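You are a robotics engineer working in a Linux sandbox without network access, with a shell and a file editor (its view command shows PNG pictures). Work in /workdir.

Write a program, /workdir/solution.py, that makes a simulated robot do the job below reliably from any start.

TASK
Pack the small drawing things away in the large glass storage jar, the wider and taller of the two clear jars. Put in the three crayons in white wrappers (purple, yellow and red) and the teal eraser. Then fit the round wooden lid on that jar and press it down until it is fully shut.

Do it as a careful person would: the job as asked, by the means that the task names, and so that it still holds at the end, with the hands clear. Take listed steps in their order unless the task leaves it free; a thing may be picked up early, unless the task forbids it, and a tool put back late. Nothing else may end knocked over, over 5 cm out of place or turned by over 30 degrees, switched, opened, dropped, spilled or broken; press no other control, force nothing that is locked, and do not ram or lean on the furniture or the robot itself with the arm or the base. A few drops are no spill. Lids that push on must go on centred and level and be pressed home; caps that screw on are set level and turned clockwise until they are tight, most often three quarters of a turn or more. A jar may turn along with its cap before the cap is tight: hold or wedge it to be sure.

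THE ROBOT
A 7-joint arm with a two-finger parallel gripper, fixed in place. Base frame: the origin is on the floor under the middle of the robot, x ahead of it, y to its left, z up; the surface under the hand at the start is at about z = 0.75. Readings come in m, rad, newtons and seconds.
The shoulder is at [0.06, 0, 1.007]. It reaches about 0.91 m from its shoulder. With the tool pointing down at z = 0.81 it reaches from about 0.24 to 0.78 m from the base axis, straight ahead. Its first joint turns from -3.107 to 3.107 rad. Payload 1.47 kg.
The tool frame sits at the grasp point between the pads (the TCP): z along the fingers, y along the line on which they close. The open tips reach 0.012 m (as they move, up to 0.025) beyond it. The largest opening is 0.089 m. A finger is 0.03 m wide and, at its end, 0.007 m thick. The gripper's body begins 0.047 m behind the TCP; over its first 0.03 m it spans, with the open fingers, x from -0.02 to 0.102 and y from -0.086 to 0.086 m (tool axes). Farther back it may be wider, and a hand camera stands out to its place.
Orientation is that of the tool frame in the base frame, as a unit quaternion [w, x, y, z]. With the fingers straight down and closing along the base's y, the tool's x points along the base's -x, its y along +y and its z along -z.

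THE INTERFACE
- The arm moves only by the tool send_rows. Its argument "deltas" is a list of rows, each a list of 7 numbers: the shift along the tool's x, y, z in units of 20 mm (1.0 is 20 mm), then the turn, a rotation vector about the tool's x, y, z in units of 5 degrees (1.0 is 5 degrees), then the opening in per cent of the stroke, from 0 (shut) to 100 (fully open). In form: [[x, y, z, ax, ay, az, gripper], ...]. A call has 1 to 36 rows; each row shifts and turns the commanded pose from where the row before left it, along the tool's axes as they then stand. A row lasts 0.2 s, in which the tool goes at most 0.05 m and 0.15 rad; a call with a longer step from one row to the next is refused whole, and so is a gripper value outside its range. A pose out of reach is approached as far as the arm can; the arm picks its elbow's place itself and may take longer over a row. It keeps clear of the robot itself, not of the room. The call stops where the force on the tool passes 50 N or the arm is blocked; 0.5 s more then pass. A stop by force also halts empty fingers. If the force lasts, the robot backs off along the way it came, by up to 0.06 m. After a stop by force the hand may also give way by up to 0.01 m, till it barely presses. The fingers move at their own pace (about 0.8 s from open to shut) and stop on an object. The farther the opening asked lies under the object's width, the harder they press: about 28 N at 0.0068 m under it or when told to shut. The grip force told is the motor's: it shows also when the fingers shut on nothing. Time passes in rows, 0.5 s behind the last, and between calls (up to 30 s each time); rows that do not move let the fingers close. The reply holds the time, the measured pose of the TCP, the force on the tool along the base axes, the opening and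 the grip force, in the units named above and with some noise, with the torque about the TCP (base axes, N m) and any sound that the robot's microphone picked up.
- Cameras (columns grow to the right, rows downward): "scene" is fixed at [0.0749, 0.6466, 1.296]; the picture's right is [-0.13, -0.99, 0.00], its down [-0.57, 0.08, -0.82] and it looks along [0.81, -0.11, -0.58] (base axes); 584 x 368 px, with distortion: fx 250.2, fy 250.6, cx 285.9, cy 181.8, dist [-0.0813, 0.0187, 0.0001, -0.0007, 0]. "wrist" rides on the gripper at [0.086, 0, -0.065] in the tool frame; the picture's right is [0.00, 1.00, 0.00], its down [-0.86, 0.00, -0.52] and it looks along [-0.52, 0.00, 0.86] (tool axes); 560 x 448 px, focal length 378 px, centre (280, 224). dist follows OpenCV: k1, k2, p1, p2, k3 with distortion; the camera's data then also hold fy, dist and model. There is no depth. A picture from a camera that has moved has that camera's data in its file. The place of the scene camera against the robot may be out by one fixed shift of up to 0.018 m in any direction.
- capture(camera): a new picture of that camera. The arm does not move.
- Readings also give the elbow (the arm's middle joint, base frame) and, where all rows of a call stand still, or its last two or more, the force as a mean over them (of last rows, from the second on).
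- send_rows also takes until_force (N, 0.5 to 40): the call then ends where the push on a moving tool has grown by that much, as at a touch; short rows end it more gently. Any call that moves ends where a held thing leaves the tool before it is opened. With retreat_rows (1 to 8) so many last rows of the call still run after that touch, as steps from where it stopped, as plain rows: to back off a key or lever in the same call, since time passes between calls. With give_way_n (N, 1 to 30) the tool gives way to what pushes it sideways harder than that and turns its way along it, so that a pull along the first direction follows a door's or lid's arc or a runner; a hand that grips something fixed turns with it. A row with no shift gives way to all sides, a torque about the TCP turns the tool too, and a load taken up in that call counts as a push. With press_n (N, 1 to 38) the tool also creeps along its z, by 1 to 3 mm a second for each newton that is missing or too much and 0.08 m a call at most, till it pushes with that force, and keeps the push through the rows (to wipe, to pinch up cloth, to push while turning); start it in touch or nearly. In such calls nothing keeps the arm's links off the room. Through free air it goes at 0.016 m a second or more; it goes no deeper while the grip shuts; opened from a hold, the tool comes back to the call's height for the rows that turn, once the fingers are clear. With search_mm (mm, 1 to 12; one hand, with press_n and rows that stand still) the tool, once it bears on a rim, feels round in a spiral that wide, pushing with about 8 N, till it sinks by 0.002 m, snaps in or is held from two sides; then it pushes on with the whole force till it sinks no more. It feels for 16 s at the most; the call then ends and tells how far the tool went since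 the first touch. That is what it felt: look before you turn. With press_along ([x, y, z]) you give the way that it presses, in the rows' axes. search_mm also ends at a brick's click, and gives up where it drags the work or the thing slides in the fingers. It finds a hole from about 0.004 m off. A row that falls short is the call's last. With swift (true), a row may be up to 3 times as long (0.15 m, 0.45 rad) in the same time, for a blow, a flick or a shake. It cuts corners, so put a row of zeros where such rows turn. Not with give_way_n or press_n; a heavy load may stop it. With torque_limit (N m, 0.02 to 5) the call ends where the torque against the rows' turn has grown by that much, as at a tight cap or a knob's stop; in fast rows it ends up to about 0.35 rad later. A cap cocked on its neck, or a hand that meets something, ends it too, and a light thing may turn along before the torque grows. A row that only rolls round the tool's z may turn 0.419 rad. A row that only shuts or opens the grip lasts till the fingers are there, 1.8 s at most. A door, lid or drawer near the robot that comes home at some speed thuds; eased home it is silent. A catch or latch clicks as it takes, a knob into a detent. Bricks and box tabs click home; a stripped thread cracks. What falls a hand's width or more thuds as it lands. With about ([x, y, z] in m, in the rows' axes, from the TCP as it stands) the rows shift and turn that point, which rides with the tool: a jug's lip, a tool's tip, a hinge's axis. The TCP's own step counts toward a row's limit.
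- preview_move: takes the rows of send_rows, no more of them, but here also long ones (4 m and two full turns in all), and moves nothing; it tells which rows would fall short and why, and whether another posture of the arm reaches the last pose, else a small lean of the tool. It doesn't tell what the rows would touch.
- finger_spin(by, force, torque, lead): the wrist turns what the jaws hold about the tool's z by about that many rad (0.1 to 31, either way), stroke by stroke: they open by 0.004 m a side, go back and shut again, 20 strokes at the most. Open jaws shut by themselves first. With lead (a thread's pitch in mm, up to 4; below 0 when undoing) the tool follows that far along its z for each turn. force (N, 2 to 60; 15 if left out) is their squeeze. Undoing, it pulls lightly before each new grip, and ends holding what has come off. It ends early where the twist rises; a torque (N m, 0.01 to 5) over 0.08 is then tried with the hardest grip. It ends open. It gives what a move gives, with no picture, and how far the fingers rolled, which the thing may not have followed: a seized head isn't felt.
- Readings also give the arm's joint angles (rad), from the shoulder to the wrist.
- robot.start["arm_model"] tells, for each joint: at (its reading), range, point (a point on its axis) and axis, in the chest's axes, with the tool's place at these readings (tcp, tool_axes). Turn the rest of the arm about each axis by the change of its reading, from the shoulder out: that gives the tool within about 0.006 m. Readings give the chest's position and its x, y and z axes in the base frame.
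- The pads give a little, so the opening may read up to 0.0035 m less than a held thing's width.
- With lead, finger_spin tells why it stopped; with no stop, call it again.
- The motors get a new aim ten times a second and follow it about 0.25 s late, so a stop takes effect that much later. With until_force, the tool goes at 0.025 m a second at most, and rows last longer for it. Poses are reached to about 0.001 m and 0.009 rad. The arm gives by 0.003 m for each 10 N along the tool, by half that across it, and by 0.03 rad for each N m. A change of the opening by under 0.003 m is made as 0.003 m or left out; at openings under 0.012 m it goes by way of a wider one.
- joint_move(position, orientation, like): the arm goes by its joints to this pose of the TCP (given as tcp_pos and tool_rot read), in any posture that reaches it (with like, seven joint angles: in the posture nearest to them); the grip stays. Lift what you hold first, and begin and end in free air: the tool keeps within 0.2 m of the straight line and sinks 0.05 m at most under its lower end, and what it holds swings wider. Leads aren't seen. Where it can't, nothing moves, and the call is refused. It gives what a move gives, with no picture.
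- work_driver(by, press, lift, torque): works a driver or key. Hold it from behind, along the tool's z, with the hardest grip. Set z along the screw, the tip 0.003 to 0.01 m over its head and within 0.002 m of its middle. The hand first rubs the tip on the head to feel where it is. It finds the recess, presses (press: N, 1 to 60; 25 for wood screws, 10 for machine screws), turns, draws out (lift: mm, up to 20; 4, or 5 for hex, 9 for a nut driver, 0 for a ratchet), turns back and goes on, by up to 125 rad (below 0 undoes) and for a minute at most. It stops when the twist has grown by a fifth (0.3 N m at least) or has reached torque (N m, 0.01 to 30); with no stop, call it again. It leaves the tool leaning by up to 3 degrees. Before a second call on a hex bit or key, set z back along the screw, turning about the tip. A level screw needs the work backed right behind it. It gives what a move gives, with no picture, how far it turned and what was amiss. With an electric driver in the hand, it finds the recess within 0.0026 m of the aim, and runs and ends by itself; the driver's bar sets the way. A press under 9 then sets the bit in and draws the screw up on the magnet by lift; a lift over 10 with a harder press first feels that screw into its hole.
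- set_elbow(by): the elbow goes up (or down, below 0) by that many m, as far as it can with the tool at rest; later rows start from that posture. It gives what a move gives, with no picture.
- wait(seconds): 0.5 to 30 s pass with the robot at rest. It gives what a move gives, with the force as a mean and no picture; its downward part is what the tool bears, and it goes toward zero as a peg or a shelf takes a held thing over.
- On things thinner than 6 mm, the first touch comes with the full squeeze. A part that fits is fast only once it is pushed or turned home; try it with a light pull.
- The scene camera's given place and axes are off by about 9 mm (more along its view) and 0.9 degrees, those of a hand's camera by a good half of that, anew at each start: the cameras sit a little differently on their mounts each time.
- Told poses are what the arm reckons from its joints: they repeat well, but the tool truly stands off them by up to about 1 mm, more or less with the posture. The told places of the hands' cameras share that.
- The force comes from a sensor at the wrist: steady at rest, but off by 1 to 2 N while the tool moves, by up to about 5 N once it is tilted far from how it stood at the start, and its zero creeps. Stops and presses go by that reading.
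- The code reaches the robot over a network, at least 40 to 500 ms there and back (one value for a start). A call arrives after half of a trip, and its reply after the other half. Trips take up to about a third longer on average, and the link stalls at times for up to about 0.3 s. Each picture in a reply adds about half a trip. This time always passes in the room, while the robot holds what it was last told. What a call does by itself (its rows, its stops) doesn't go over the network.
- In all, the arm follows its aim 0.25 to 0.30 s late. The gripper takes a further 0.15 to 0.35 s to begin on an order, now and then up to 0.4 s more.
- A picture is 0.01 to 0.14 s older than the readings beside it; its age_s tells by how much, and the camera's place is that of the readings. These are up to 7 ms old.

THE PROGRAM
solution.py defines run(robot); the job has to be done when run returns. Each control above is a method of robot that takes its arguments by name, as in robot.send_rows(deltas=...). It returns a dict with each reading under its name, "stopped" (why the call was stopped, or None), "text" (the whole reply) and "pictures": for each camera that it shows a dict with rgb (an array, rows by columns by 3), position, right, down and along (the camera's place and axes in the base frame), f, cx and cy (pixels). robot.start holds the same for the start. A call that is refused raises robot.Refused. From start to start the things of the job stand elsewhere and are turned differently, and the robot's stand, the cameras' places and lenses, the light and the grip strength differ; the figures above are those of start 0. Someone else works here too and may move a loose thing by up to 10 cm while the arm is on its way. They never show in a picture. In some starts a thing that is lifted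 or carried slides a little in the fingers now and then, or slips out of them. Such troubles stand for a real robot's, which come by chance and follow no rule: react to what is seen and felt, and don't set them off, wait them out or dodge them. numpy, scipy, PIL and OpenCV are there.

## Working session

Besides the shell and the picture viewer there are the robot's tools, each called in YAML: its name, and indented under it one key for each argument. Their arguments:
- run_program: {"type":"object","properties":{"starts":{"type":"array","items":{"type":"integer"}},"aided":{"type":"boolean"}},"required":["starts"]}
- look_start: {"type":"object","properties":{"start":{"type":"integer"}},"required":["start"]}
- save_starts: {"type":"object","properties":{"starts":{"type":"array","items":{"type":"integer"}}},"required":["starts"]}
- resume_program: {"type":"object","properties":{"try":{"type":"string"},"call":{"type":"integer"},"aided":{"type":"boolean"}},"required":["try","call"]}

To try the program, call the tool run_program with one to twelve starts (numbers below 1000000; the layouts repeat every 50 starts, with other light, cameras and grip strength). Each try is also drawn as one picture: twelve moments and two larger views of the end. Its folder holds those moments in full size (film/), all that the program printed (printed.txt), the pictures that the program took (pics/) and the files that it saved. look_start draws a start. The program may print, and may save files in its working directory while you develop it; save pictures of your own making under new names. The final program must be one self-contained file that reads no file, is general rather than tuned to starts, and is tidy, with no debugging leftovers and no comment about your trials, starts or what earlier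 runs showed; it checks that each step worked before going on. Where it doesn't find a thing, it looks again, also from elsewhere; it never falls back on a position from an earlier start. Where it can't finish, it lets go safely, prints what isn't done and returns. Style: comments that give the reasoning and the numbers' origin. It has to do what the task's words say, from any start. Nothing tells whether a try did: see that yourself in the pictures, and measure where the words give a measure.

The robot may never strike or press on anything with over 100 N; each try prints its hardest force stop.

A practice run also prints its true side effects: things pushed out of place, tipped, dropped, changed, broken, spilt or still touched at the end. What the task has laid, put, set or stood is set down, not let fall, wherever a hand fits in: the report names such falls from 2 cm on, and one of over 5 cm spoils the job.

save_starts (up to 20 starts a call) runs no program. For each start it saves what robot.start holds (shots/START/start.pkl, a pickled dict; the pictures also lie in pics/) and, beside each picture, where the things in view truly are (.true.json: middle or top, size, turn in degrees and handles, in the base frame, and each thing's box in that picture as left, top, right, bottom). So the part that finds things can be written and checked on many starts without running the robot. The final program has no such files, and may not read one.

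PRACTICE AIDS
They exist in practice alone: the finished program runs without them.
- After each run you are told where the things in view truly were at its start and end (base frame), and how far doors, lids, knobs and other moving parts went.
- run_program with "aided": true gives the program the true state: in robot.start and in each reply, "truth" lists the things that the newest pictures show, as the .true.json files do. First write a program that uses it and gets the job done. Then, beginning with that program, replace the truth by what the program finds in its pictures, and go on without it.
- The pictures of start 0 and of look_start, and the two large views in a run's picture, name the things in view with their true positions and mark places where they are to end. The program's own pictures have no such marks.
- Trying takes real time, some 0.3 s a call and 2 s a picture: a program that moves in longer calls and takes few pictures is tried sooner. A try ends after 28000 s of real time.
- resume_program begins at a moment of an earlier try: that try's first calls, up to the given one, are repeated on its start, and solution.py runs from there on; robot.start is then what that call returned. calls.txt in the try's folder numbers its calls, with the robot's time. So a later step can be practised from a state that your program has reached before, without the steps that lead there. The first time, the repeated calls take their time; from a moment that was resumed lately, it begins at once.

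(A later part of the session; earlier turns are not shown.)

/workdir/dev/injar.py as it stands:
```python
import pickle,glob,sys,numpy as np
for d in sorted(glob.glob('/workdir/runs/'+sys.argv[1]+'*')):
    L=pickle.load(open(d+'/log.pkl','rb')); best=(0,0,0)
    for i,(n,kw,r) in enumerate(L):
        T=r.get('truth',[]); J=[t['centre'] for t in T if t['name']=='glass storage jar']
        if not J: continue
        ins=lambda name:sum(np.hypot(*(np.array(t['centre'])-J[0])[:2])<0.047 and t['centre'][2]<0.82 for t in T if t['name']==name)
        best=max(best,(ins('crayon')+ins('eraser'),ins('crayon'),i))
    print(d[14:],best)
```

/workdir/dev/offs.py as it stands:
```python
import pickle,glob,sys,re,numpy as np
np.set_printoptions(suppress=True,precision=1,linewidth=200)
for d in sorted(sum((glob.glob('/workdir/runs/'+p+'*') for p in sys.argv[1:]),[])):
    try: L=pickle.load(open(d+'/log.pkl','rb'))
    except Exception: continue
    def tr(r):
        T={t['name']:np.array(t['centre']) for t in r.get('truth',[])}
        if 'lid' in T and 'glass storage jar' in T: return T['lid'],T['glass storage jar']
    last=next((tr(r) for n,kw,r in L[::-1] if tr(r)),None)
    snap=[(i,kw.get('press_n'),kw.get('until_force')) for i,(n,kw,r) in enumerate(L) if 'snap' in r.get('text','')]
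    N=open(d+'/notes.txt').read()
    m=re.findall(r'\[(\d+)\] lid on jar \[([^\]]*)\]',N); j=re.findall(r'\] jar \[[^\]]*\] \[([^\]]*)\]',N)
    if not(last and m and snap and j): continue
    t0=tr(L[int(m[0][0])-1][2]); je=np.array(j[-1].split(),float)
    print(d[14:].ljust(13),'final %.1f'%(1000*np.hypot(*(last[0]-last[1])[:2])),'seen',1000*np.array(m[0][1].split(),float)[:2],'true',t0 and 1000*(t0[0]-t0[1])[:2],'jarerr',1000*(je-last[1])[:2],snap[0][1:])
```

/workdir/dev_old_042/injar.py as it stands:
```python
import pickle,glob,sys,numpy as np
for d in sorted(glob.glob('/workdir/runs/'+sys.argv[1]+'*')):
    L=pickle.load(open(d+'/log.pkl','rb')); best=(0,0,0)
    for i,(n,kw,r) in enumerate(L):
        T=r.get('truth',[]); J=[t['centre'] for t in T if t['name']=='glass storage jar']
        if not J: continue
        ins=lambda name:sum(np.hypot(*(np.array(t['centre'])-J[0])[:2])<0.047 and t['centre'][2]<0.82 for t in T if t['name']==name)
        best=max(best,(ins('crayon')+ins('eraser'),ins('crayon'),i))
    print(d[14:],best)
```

run_program:
  starts: [123,124,125,126,127,128,131,132,135,139]
  aided: true

```text
start 123: the program ran to its end; ended at 331 s after 176 calls; force stops 0; side effects: none; picture: runs/048_start123/film.png
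truly, at the start (base frame, m): crayon middle [0.463, 0.342, 0.754], turned 167.0 degrees; glass storage jar middle [0.652, 0.402, 0.832], turned -57.0 degrees; crayon middle [0.156, 0.628, 0.754], turned 123.0 degrees; crayon middle [0.178, 0.676, 0.754], turned 144.0 degrees; eraser middle [0.357, 0.637, 0.756], turned 73.0 degrees
truly, at the end (base frame, m): glass storage jar middle [0.652, 0.401, 0.832], turned -57.0 degrees; crayon middle [0.653, 0.393, 0.765], turned 6.0 degrees; crayon middle [0.646, 0.397, 0.775], turned -55.0 degrees; eraser middle [0.66, 0.42, 0.768], turned -18.0 degrees; lid middle [0.652, 0.401, 0.917], turned 161.0 degrees; brass hook middle [0.671, 0.568, 0.899], turned to 80.0 degrees (shut 0.0, open 80.0); blue paintbrush middle [0.801, 0.366, 0.852], turned -5.0 degrees; green paintbrush middle [0.83, 0.324, 0.851], turned -126.0 degrees; yellow paintbrush middle [0.851, 0.37, 0.852], turned 115.0 degrees; wooden paint box lid middle [0.697, 0.577, 0.837], turned to 112.0 degrees (shut 0.0, open 112.0); glass jar middle [0.767, 0.477, 0.802], turned 135.0 degrees; brush pot middle [0.827, 0.354, 0.805], turned 135.0 degrees; bamboo slats middle [0.585, 0.658, 0.763], turned to 100.2 degrees (shut 100.0, open 0.0); crimson paint tube middle [0.711, 0.659, 0.759], turned -38.0 degrees; wooden paint box middle [0.76, 0.655, 0.765], turned 141.0 degrees; bamboo slats middle [0.588, 0.655, 0.756], turned to 57.9 degrees (shut 58.0, open 0.0)
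truly, parts that move: wooden paint box lid turns from 0 (shut) to 112 (open) degrees: 112 at the start, 112 to 112 on the way, 112 at the end; brass hook turns from 0 (shut) to 80 (open) degrees: 80 at the start, 80 to 80 on the way, 80 at the end; bamboo slats turns from 100 (shut) to 0 (open) degrees: 100.2 at the start, 100.2 to 100.2 on the way, 100.2 at the end; bamboo slats turns from 58 (shut) to 0 (open) degrees: 57.9 at the start, 57.9 to 57.9 on the way, 57.9 at the end; bamboo slats turns from 48 (shut) to 0 (open) degrees: 47.8 at the start, 47.8 to 47.8 on the way, 47.8 at the end; bamboo slats turns from 30 (shut) to 0 (open) degrees: -0 at the start, -0 to -0 on the way, -0 at the end; bamboo slats turns from -9 (shut) to 0 (open) degrees: -8.8 at the start, -8.8 to -8.8 on the way, -8.8 at the end; bamboo slats turns from -17 (shut) to 0 (open) degrees: -17 at the start, -17 to -17 on the way, -17 at the end
done: all four things are in the jar, and it is shut

start 124: the program ran to its end; ended at 350 s after 210 calls; force stops 0; side effects: none; picture: runs/048_start124/film.png
truly, at the start (base frame, m): crayon middle [0.315, 0.462, 0.754], turned 127.0 degrees; glass storage jar middle [0.575, 0.385, 0.832], turned 78.0 degrees; crayon middle [0.406, 0.53, 0.754], turned -97.0 degrees; crayon middle [0.12, 0.552, 0.754], turned 10.0 degrees; eraser middle [0.27, 0.581, 0.756], turned 173.0 degrees
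truly, at the end (base frame, m): crayon middle [0.574, 0.382, 0.761], turned -13.0 degrees; glass storage jar middle [0.575, 0.385, 0.832], turned 78.0 degrees; crayon middle [0.561, 0.407, 0.801], turned 121.0 degrees; crayon middle [0.569, 0.392, 0.766], turned 44.0 degrees; eraser middle [0.581, 0.373, 0.774], turned -87.0 degrees; lid middle [0.575, 0.385, 0.917], turned 176.0 degrees; blue paintbrush middle [0.765, 0.331, 0.852], turned -5.0 degrees; wooden paint box lid middle [0.662, 0.542, 0.837], turned to 112.0 degrees (shut 0.0, open 112.0); glass jar middle [0.732, 0.442, 0.802], turned 135.0 degrees; yellow paintbrush middle [0.815, 0.334, 0.852], turned 115.0 degrees; brush pot middle [0.792, 0.318, 0.805], turned 135.0 degrees; bamboo slats middle [0.55, 0.622, 0.763], turned to 100.2 degrees (shut 100.0, open 0.0); bamboo slats middle [0.552, 0.62, 0.756], turned to 57.9 degrees (shut 58.0, open 0.0); bamboo slats middle [0.541, 0.632, 0.762], turned to 47.8 degrees (shut 48.0, open 0.0); bamboo slats middle [0.538, 0.635, 0.751], turned to -0.0 degrees (shut 30.0, open 0.0); pencil middle [0.594, 0.636, 0.754], turned 142.0 degrees
truly, parts that move: wooden paint box lid turns from 0 (shut) to 112 (open) degrees: 112 at the start, 112 to 112 on the way, 112 at the end; brass hook turns from 0 (shut) to 80 (open) degrees: 80 at the start, 80 to 80 on the way, 80 at the end; bamboo slats turns from 100 (shut) to 0 (open) degrees: 100.2 at the start, 100.2 to 100.2 on the way, 100.2 at the end; bamboo slats turns from 58 (shut) to 0 (open) degrees: 57.9 at the start, 57.9 to 57.9 on the way, 57.9 at the end; bamboo slats turns from 48 (shut) to 0 (open) degrees: 47.8 at the start, 47.8 to 47.8 on the way, 47.8 at the end; bamboo slats turns from 30 (shut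) to 0 (open) degrees: -0 at the start, -0 to -0 on the way, -0 at the end; bamboo slats turns from -9 (shut) to 0 (open) degrees: -8.8 at the start, -8.8 to -8.8 on the way, -8.8 at the end; bamboo slats turns from -17 (shut) to 0 (open) degrees: -17 at the start, -17 to -17 on the way, -17 at the end
purple crayon: the fingers missed it; trying again
done: all four things are in the jar, and it is shut

start 125: the program ran to its end; ended at 323 s after 171 calls; force stops 0; side effects: none; picture: runs/048_start125/film.png
truly, at the start (base frame, m): crayon middle [0.266, 0.503, 0.754], turned 147.0 degrees; glass storage jar middle [0.612, 0.277, 0.832], turned 135.0 degrees; crayon middle [0.385, 0.264, 0.754], turned -117.0 degrees; crayon middle [0.344, 0.423, 0.754], turned 130.0 degrees; eraser middle [0.166, 0.511, 0.756], turned 128.0 degrees
truly, at the end (base frame, m): crayon middle [0.613, 0.279, 0.759], turned 159.0 degrees; glass storage jar middle [0.613, 0.277, 0.832], turned 135.0 degrees; crayon middle [0.611, 0.281, 0.767], turned 31.0 degrees; crayon middle [0.607, 0.267, 0.77], turned -33.0 degrees; eraser middle [0.625, 0.258, 0.774], turned 34.0 degrees; lid middle [0.613, 0.277, 0.917], turned 153.0 degrees; blue paintbrush middle [0.73, 0.295, 0.852], turned -5.0 degrees; green paintbrush middle [0.759, 0.253, 0.851], turned -126.0 degrees; yellow paintbrush middle [0.78, 0.299, 0.852], turned 115.0 degrees; brush pot middle [0.757, 0.283, 0.805], turned 135.0 degrees; glass jar middle [0.697, 0.407, 0.802], turned 135.0 degrees; wooden paint box lid middle [0.627, 0.506, 0.837], turned to 112.0 degrees (shut 0.0, open 112.0); masking tape middle [0.877, 0.17, 0.762], turned 135.0 degrees; terracotta water pot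 middle [0.803, 0.548, 0.795], turned 135.0 degrees; wooden paint box middle [0.69, 0.585, 0.765], turned 141.0 degrees; bamboo slats middle [0.515, 0.587, 0.763], turned to 100.2 degrees (shut 100.0, open 0.0)
truly, parts that move: wooden paint box lid turns from 0 (shut) to 112 (open) degrees: 112 at the start, 112 to 112 on the way, 112 at the end; brass hook turns from 0 (shut) to 80 (open) degrees: 80 at the start, 80 to 80 on the way, 80 at the end; water mist bottle trigger turns from 0 (shut) to 20 (open) degrees: -0 at the start, -0 to -0 on the way, -0 at the end; bamboo slats turns from 100 (shut) to 0 (open) degrees: 100.2 at the start, 100.2 to 100.2 on the way, 100.2 at the end; bamboo slats turns from 58 (shut) to 0 (open) degrees: 57.9 at the start, 57.9 to 57.9 on the way, 57.9 at the end; bamboo slats turns from 48 (shut) to 0 (open) degrees: 47.8 at the start, 47.8 to 47.8 on the way, 47.8 at the end; bamboo slats turns from 30 (shut) to 0 (open) degrees: 2.3 at the start, 2.3 to 2.3 on the way, 2.3 at the end; bamboo slats turns from 62 (shut) to 0 (open) degrees: 62.3 at the start, 62.3 to 62.3 on the way, 62.3 at the end
done: all four things are in the jar, and it is shut

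start 126: the program ran to its end; ended at 382 s after 189 calls; force stops 0; side effects: none; picture: runs/048_start126/film.png
truly, at the start (base frame, m): crayon middle [0.354, 0.455, 0.754], turned -27.0 degrees; glass storage jar middle [0.49, 0.32, 0.832], turned 98.0 degrees; crayon middle [0.127, 0.566, 0.754], turned 170.0 degrees; crayon middle [0.24, 0.552, 0.754], turned -139.0 degrees; eraser middle [0.45, 0.448, 0.756], turned -177.0 degrees; lid middle [0.573, 0.191, 0.763], turned 135.0 degrees
truly, at the end (base frame, m): crayon middle [0.491, 0.318, 0.759], turned 18.0 degrees; glass storage jar middle [0.49, 0.32, 0.832], turned 98.0 degrees; crayon middle [0.489, 0.322, 0.766], turned 61.0 degrees; crayon middle [0.496, 0.317, 0.768], turned -118.0 degrees; eraser middle [0.482, 0.341, 0.767], turned -157.0 degrees; lid middle [0.49, 0.32, 0.917], turned 175.0 degrees; brass hook middle [0.636, 0.533, 0.899], turned to 80.0 degrees (shut 0.0, open 80.0); blue paintbrush middle [0.765, 0.331, 0.852], turned -5.0 degrees; wooden paint box lid middle [0.662, 0.542, 0.837], turned to 112.0 degrees (shut 0.0, open 112.0); green paintbrush middle [0.795, 0.288, 0.851], turned -126.0 degrees; glass jar middle [0.732, 0.442, 0.802], turned 135.0 degrees; yellow paintbrush middle [0.815, 0.334, 0.852], turned 115.0 degrees; brush pot middle [0.792, 0.318, 0.805], turned 135.0 degrees; bamboo slats middle [0.55, 0.622, 0.763], turned to 100.2 degrees (shut 100.0, open 0.0); bamboo slats middle [0.541, 0.632, 0.762], turned to 47.8 degrees (shut 48.0, open 0.0); bamboo slats middle [0.538, 0.635, 0.751], turned to -0.0 degrees (shut 30.0, open 0.0)
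truly, parts that move: brass hook turns from 0 (shut) to 80 (open) degrees: 80 at the start, 80 to 80 on the way, 80 at the end; wooden paint box lid turns from 0 (shut) to 112 (open) degrees: 112 at the start, 112 to 112 on the way, 112 at the end; bamboo slats turns from 100 (shut) to 0 (open) degrees: 100.2 at the start, 100.2 to 100.2 on the way, 100.2 at the end; bamboo slats turns from 58 (shut) to 0 (open) degrees: 57.9 at the start, 57.9 to 57.9 on the way, 57.9 at the end; bamboo slats turns from 48 (shut) to 0 (open) degrees: 47.8 at the start, 47.8 to 47.8 on the way, 47.8 at the end; bamboo slats turns from -9 (shut) to 0 (open) degrees: -8.8 at the start, -8.8 to -8.8 on the way, -8.8 at the end; bamboo slats turns from 30 (shut) to 0 (open) degrees: -0 at the start, -0 to -0 on the way, -0 at the end; bamboo slats turns from 30 (shut) to 0 (open) degrees: 2.3 at the start, 2.3 to 2.3 on the way, 2.3 at the end
purple crayon: the fingers missed it; trying again
done: all four things are in the jar, and it is shut

start 127: the program ran to its end; ended at 358 s after 177 calls; force stops 0; side effects: none; picture: runs/048_start127/film.png
truly, at the start (base frame, m): crayon middle [0.339, 0.442, 0.754], turned -100.0 degrees; glass storage jar middle [0.51, 0.484, 0.832], turned 161.0 degrees; crayon middle [0.255, 0.549, 0.754], turned 35.0 degrees; crayon middle [0.212, 0.67, 0.754], turned 58.0 degrees; eraser middle [0.351, 0.692, 0.756], turned -160.0 degrees
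truly, at the end (base frame, m): glass storage jar middle [0.51, 0.484, 0.832], turned 161.0 degrees; crayon middle [0.51, 0.475, 0.765], turned -7.0 degrees; crayon middle [0.514, 0.487, 0.768], turned -50.0 degrees; eraser middle [0.507, 0.507, 0.773], turned -170.0 degrees; lid middle [0.51, 0.484, 0.917], turned 176.0 degrees; wooden paint box lid middle [0.697, 0.577, 0.837], turned to 112.0 degrees (shut 0.0, open 112.0); bamboo slats middle [0.585, 0.658, 0.763], turned to 100.2 degrees (shut 100.0, open 0.0); bamboo slats middle [0.576, 0.667, 0.762], turned to 47.8 degrees (shut 48.0, open 0.0); bamboo slats middle [0.588, 0.655, 0.756], turned to 57.9 degrees (shut 58.0, open 0.0); blue paintbrush middle [0.8, 0.366, 0.852], turned -5.0 degrees; bamboo slats middle [0.565, 0.678, 0.756], turned to -8.8 degrees (shut -9.0, open 0.0); bamboo slats middle [0.553, 0.69, 0.754], turned to -17.0 degrees (shut -17.0, open 0.0); glass jar middle [0.767, 0.477, 0.802], turned 135.0 degrees; bamboo slats middle [0.541, 0.702, 0.754], turned to 0.0 degrees (shut 30.0, open 0.0); bamboo slats middle [0.525, 0.718, 0.754], turned to -33.7 degrees (shut -34.0, open 0.0); pencil middle [0.629, 0.671, 0.754], turned 142.0 degrees
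truly, parts that move: wooden paint box lid turns from 0 (shut) to 112 (open) degrees: 112 at the start, 112 to 112 on the way, 112 at the end; bamboo slats turns from 100 (shut) to 0 (open) degrees: 100.2 at the start, 100.2 to 100.2 on the way, 100.2 at the end; bamboo slats turns from 58 (shut) to 0 (open) degrees: 57.9 at the start, 57.9 to 57.9 on the way, 57.9 at the end; bamboo slats turns from 48 (shut) to 0 (open) degrees: 47.8 at the start, 47.8 to 47.8 on the way, 47.8 at the end; bamboo slats turns from 30 (shut) to 0 (open) degrees: -0 at the start, -0 to -0 on the way, -0 at the end; brass hook turns from 0 (shut) to 80 (open) degrees: 80 at the start, 80 to 80 on the way, 80 at the end; bamboo slats turns from -9 (shut) to 0 (open) degrees: -8.8 at the start, -8.8 to -8.8 on the way, -8.8 at the end; bamboo slats turns from -17 (shut) to 0 (open) degrees: -17 at the start, -17 to -17 on the way, -17 at the end
done: all four things are in the jar, and it is shut

start 128: the program ran to its end; ended at 374 s after 190 calls; force stops 0; side effects: none; picture: runs/048_start128/film.png
truly, at the start (base frame, m): crayon middle [0.401, 0.281, 0.754], turned -137.0 degrees; glass storage jar middle [0.494, 0.274, 0.832], turned 137.0 degrees; crayon middle [0.509, 0.417, 0.754], turned -172.0 degrees; crayon middle [0.244, 0.558, 0.754], turned 102.0 degrees; eraser middle [0.39, 0.495, 0.756], turned -51.0 degrees
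truly, at the end (base frame, m): crayon middle [0.483, 0.263, 0.784], turned 127.0 degrees; glass storage jar middle [0.494, 0.274, 0.832], turned 137.0 degrees; crayon middle [0.494, 0.278, 0.759], turned 2.0 degrees; crayon middle [0.496, 0.275, 0.767], turned 109.0 degrees; eraser middle [0.48, 0.272, 0.771], turned 51.0 degrees; lid middle [0.494, 0.274, 0.917], turned 171.0 degrees; blue paintbrush middle [0.801, 0.295, 0.852], turned -5.0 degrees; wooden paint box lid middle [0.697, 0.506, 0.837], turned to 112.0 degrees (shut 0.0, open 112.0); green paintbrush middle [0.83, 0.253, 0.851], turned -126.0 degrees; glass jar middle [0.767, 0.407, 0.802], turned 135.0 degrees; yellow paintbrush middle [0.851, 0.299, 0.852], turned 115.0 degrees; brush pot middle [0.827, 0.283, 0.805], turned 135.0 degrees; bamboo slats middle [0.585, 0.587, 0.763], turned to 100.2 degrees (shut 100.0, open 0.0); bamboo slats middle [0.576, 0.596, 0.762], turned to 47.8 degrees (shut 48.0, open 0.0)
truly, parts that move: wooden paint box lid turns from 0 (shut) to 112 (open) degrees: 112 at the start, 112 to 112 on the way, 112 at the end; brass hook turns from 0 (shut) to 80 (open) degrees: 80 at the start, 80 to 80 on the way, 80 at the end; bamboo slats turns from 100 (shut) to 0 (open) degrees: 100.2 at the start, 100.2 to 100.2 on the way, 100.2 at the end; bamboo slats turns from 58 (shut) to 0 (open) degrees: 57.9 at the start, 57.9 to 57.9 on the way, 57.9 at the end; bamboo slats turns from 48 (shut) to 0 (open) degrees: 47.8 at the start, 47.8 to 47.8 on the way, 47.8 at the end; bamboo slats turns from 30 (shut) to 0 (open) degrees: -0 at the start, -0 to -0 on the way, -0 at the end; bamboo slats turns from -9 (shut) to 0 (open) degrees: -8.8 at the start, -8.8 to -8.8 on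 the way, -8.8 at the end; bamboo slats turns from -17 (shut) to 0 (open) degrees: -17 at the start, -17 to -17 on the way, -17 at the end
done: all four things are in the jar, and it is shut

start 131: the program ran to its end; ended at 295 s after 174 calls; force stops 0; side effects: none; picture: runs/048_start131/film.png
truly, at the start (base frame, m): crayon middle [0.284, 0.583, 0.754], turned -3.0 degrees; glass storage jar middle [0.521, 0.326, 0.832], turned -147.0 degrees; crayon middle [0.37, 0.424, 0.754], turned -95.0 degrees; crayon middle [0.173, 0.519, 0.754], turned -120.0 degrees; eraser middle [0.371, 0.326, 0.756], turned -113.0 degrees
truly, at the end (base frame, m): crayon middle [0.522, 0.324, 0.759], turned 9.0 degrees; glass storage jar middle [0.521, 0.326, 0.832], turned -147.0 degrees; crayon middle [0.528, 0.321, 0.769], turned -130.0 degrees; eraser middle [0.509, 0.345, 0.769], turned -146.0 degrees; lid middle [0.521, 0.326, 0.917], turned 166.0 degrees; blue paintbrush middle [0.73, 0.295, 0.852], turned -5.0 degrees; wooden paint box lid middle [0.627, 0.506, 0.837], turned to 112.0 degrees (shut 0.0, open 112.0); green paintbrush middle [0.759, 0.253, 0.851], turned -126.0 degrees; yellow paintbrush middle [0.78, 0.299, 0.852], turned 115.0 degrees; glass jar middle [0.696, 0.407, 0.802], turned 135.0 degrees; brush pot middle [0.757, 0.283, 0.805], turned 135.0 degrees; bamboo slats middle [0.515, 0.587, 0.763], turned to 100.2 degrees (shut 100.0, open 0.0); bamboo slats middle [0.517, 0.585, 0.756], turned to 57.9 degrees (shut 58.0, open 0.0); bamboo slats middle [0.505, 0.596, 0.762], turned to 47.8 degrees (shut 48.0, open 0.0); bamboo slats middle [0.502, 0.599, 0.751], turned to -0.0 degrees (shut 30.0, open 0.0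); bamboo slats middle [0.494, 0.608, 0.756], turned to -8.8 degrees (shut -9.0, open 0.0)
truly, parts that move: wooden paint box lid turns from 0 (shut) to 112 (open) degrees: 112 at the start, 112 to 112 on the way, 112 at the end; brass hook turns from 0 (shut) to 80 (open) degrees: 80 at the start, 80 to 80 on the way, 80 at the end; bamboo slats turns from 100 (shut) to 0 (open) degrees: 100.2 at the start, 100.2 to 100.2 on the way, 100.2 at the end; bamboo slats turns from 58 (shut) to 0 (open) degrees: 57.9 at the start, 57.9 to 57.9 on the way, 57.9 at the end; bamboo slats turns from 48 (shut) to 0 (open) degrees: 47.8 at the start, 47.8 to 47.8 on the way, 47.8 at the end; bamboo slats turns from 30 (shut) to 0 (open) degrees: -0 at the start, -0 to -0 on the way, -0 at the end; bamboo slats turns from 62 (shut) to 0 (open) degrees: 62.3 at the start, 62.3 to 62.3 on the way, 62.3 at the end; bamboo slats turns from 30 (shut) to 0 (open) degrees: 2.3 at the start, 2.3 to 2.3 on the way, 2.3 at the end
done: all four things are in the jar, and it is shut

start 132: the program ran to its end; ended at 360 s after 174 calls; force stops 0; side effects: none; picture: runs/048_start132/film.png
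truly, at the start (base frame, m): crayon middle [0.513, 0.232, 0.754], turned -22.0 degrees; glass storage jar middle [0.416, 0.191, 0.832], turned -40.0 degrees; crayon middle [0.237, 0.354, 0.754], turned -131.0 degrees; crayon middle [0.206, 0.467, 0.754], turned 7.0 degrees; eraser middle [0.35, 0.476, 0.756], turned -133.0 degrees
truly, at the end (base frame, m): crayon middle [0.418, 0.19, 0.778], turned 58.0 degrees; glass storage jar middle [0.416, 0.191, 0.832], turned -40.0 degrees; crayon middle [0.416, 0.189, 0.759], turned -169.0 degrees; crayon middle [0.408, 0.186, 0.767], turned 126.0 degrees; eraser middle [0.411, 0.213, 0.768], turned -168.0 degrees; lid middle [0.416, 0.191, 0.917], turned 168.0 degrees; brass hook middle [0.636, 0.462, 0.899], turned to 80.0 degrees (shut 0.0, open 80.0); blue paintbrush middle [0.765, 0.26, 0.852], turned -5.0 degrees; green paintbrush middle [0.795, 0.218, 0.851], turned -126.0 degrees; wooden paint box lid middle [0.662, 0.471, 0.837], turned to 112.0 degrees (shut 0.0, open 112.0); glass jar middle [0.732, 0.371, 0.802], turned 135.0 degrees
truly, parts that move: brass hook turns from 0 (shut) to 80 (open) degrees: 80 at the start, 80 to 80 on the way, 80 at the end; wooden paint box lid turns from 0 (shut) to 112 (open) degrees: 112 at the start, 112 to 112 on the way, 112 at the end; bamboo slats turns from 100 (shut) to 0 (open) degrees: 100.2 at the start, 100.2 to 100.2 on the way, 100.2 at the end; bamboo slats turns from 48 (shut) to 0 (open) degrees: 47.8 at the start, 47.8 to 47.8 on the way, 47.8 at the end; bamboo slats turns from 100 (shut) to 0 (open) degrees: 100.2 at the start, 100.2 to 100.2 on the way, 100.2 at the end; bamboo slats turns from 58 (shut) to 0 (open) degrees: 57.9 at the start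, 57.9 to 57.9 on the way, 57.9 at the end; bamboo slats turns from 30 (shut) to 0 (open) degrees: -0 at the start, -0 to -0 on the way, -0 at the end; bamboo slats turns from 30 (shut) to 0 (open) degrees: 2.3 at the start, 2.3 to 2.3 on the way, 2.3 at the end
done: all four things are in the jar, and it is shut

start 135: the program ran to its end; ended at 417 s after 217 calls; force stops 0; side effects: none; picture: runs/048_start135/film.png
truly, at the start (base frame, m): crayon middle [0.351, 0.564, 0.754], turned 24.0 degrees; glass storage jar middle [0.66, 0.375, 0.832], turned 49.0 degrees; crayon middle [0.439, 0.357, 0.754], turned -162.0 degrees; crayon middle [0.26, 0.701, 0.754], turned 67.0 degrees; eraser middle [0.387, 0.647, 0.756], turned -76.0 degrees
truly, at the end (base frame, m): crayon middle [0.66, 0.375, 0.759], turned 72.0 degrees; glass storage jar middle [0.661, 0.375, 0.832], turned 49.0 degrees; crayon middle [0.66, 0.374, 0.767], turned 176.0 degrees; crayon middle [0.667, 0.384, 0.769], turned 141.0 degrees; eraser middle [0.658, 0.359, 0.772], turned -44.0 degrees; lid middle [0.661, 0.375, 0.917], turned 159.0 degrees; blue paintbrush middle [0.801, 0.366, 0.852], turned -5.0 degrees; brass hook middle [0.671, 0.568, 0.899], turned to 80.0 degrees (shut 0.0, open 80.0); green paintbrush middle [0.83, 0.324, 0.851], turned -126.0 degrees; yellow paintbrush middle [0.851, 0.37, 0.852], turned 115.0 degrees; wooden paint box lid middle [0.697, 0.577, 0.837], turned to 112.0 degrees (shut 0.0, open 112.0); glass jar middle [0.767, 0.477, 0.802], turned 135.0 degrees; brush pot middle [0.827, 0.354, 0.805], turned 135.0 degrees; crimson paint tube middle [0.711, 0.659, 0.759], turned -38.0 degrees; wooden paint box middle [0.76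, 0.655, 0.765], turned 141.0 degrees; bamboo slats middle [0.585, 0.658, 0.763], turned to 100.2 degrees (shut 100.0, open 0.0)
truly, parts that move: wooden paint box lid turns from 0 (shut) to 112 (open) degrees: 112 at the start, 112 to 112 on the way, 112 at the end; brass hook turns from 0 (shut) to 80 (open) degrees: 80 at the start, 80 to 80 on the way, 80 at the end; bamboo slats turns from 100 (shut) to 0 (open) degrees: 100.2 at the start, 100.2 to 100.2 on the way, 100.2 at the end; bamboo slats turns from 58 (shut) to 0 (open) degrees: 57.9 at the start, 57.9 to 57.9 on the way, 57.9 at the end; bamboo slats turns from 100 (shut) to 0 (open) degrees: 100.2 at the start, 100.2 to 100.2 on the way, 100.2 at the end; bamboo slats turns from 48 (shut) to 0 (open) degrees: 47.8 at the start, 47.8 to 47.8 on the way, 47.8 at the end; bamboo slats turns from 30 (shut) to 0 (open) degrees: 2.3 at the start, 2.3 to 2.3 on the way, 2.3 at the end; bamboo slats turns from 62 (shut) to 0 (open) degrees: 62.3 at the start, 62.3 to 62.3 on the way, 62.3 at the end
yellow crayon: the fingers missed it; trying again
done: all four things are in the jar, and it is shut

start 139: the program ran to its end; ended at 437 s after 234 calls; force stops 0; side effects: none; picture: runs/048_start139/film.png
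truly, at the start (base frame, m): crayon middle [0.255, 0.535, 0.754], turned 129.0 degrees; glass storage jar middle [0.593, 0.282, 0.832], turned -63.0 degrees; crayon middle [0.421, 0.213, 0.754], turned 37.0 degrees; crayon middle [0.125, 0.554, 0.754], turned 117.0 degrees; eraser middle [0.334, 0.537, 0.756], turned -128.0 degrees
truly, at the end (base frame, m): crayon middle [0.594, 0.28, 0.759], turned -168.0 degrees; glass storage jar middle [0.594, 0.282, 0.832], turned -63.0 degrees; crayon middle [0.593, 0.281, 0.772], turned 79.0 degrees; crayon middle [0.596, 0.285, 0.766], turned -38.0 degrees; eraser middle [0.573, 0.293, 0.771], turned -119.0 degrees; lid middle [0.594, 0.282, 0.917], turned 165.0 degrees; blue paintbrush middle [0.73, 0.295, 0.852], turned -5.0 degrees; green paintbrush middle [0.759, 0.253, 0.851], turned -126.0 degrees; yellow paintbrush middle [0.78, 0.299, 0.852], turned 115.0 degrees; brush pot middle [0.757, 0.283, 0.805], turned 135.0 degrees; glass jar middle [0.696, 0.407, 0.802], turned 135.0 degrees; wooden paint box lid middle [0.627, 0.506, 0.837], turned to 112.0 degrees (shut 0.0, open 112.0); masking tape middle [0.877, 0.17, 0.762], turned 135.0 degrees; bamboo slats middle [0.515, 0.587, 0.763], turned to 100.2 degrees (shut 100.0, open 0.0); wooden paint box middle [0.689, 0.585, 0.765], turned 141.0 degrees; terracotta water pot middle [0.803, 0.548, 0.795], turned 135.0 degrees
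truly, parts that move: wooden paint box lid turns from 0 (shut) to 112 (open) degrees: 112 at the start, 112 to 112 on the way, 112 at the end; brass hook turns from 0 (shut) to 80 (open) degrees: 80 at the start, 80 to 80 on the way, 80 at the end; bamboo slats turns from 100 (shut) to 0 (open) degrees: 100.2 at the start, 100.2 to 100.2 on the way, 100.2 at the end; bamboo slats turns from 58 (shut) to 0 (open) degrees: 57.9 at the start, 57.9 to 57.9 on the way, 57.9 at the end; bamboo slats turns from 48 (shut) to 0 (open) degrees: 47.8 at the start, 47.8 to 47.8 on the way, 47.8 at the end; bamboo slats turns from 30 (shut) to 0 (open) degrees: -0 at the start, -0 to -0 on the way, -0 at the end; bamboo slats turns from -9 (shut) to 0 (open) degrees: -8.8 at the start, -8.8 to -8.8 on the way, -8.8 at the end; bamboo slats turns from 30 (shut) to 0 (open) degrees: 2.3 at the start, 2.3 to 2.3 on the way, 2.3 at the end
teal eraser: it slipped out of the fingers; trying again
yellow crayon: the fingers missed it; trying again
done: all four things are in the jar, and it is shut
```

```bash
cd /workdir; python3 dev/injar.py 048; python3 dev/offs.py 048
```

```text
048_start123 (4, 3, 175)
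048_start124 (4, 3, 189)
048_start125 (4, 3, 171)
048_start126 (4, 3, 189)
048_start127 (4, 3, 177)
048_start128 (4, 3, 189)
048_start131 (4, 3, 139)
048_start132 (4, 3, 174)
048_start135 (4, 3, 216)
048_start139 (4, 3, 234)
048_start123  final 0.0 seen [0.4 2.7] true [1. 2.] jarerr [-0.5  1.4] (12, None)
048_start124  final 0.0 seen [0.4 2.9] true [-1.  3.] jarerr [-0.7  0.7] (20, None)
048_start125  final 0.0 seen [1.3 1.9] true [1. 2.] jarerr [-1.4  0.3] (20, None)
048_start126  final 0.0 seen [-0.6  3.6] true [-1.  3.] jarerr [1.2 1.1] (20, None)
048_start127  final 0.0 seen [-0.   2.1] true [-1.  2.] jarerr [-0.4  0.6] (20, None)
048_start128  final 0.0 seen [-0.  2.] true [-1.  2.] jarerr [-1.5  0. ] (12, None)
048_start131  final 0.0 seen [-0.6  2.4] true [0. 2.] jarerr [ 0.6 -0.1] (20, None)
048_start132  final 0.0 seen [-0.4  2.7] true [0. 3.] jarerr [-0.3  0.5] (20, None)
048_start135  final 0.0 seen [0.4 2.1] true [0. 2.] jarerr [-0.6  0.6] (12, None)
048_start139  final 0.0 seen [0.8 3.2] true [1. 3.] jarerr [-0.2 -0.7] (20, None)
```

```bash
cd /workdir; python3 dev/final.py; cmp solution.py dev/final_v1.py && echo "same as the version tried unaided"; grep -c -E "note\(|pickle|truth|open\(" solution.py
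```

```text
never used: []
attributes never read: []
undefined: []
1773 lines
same as the version tried unaided
0
```

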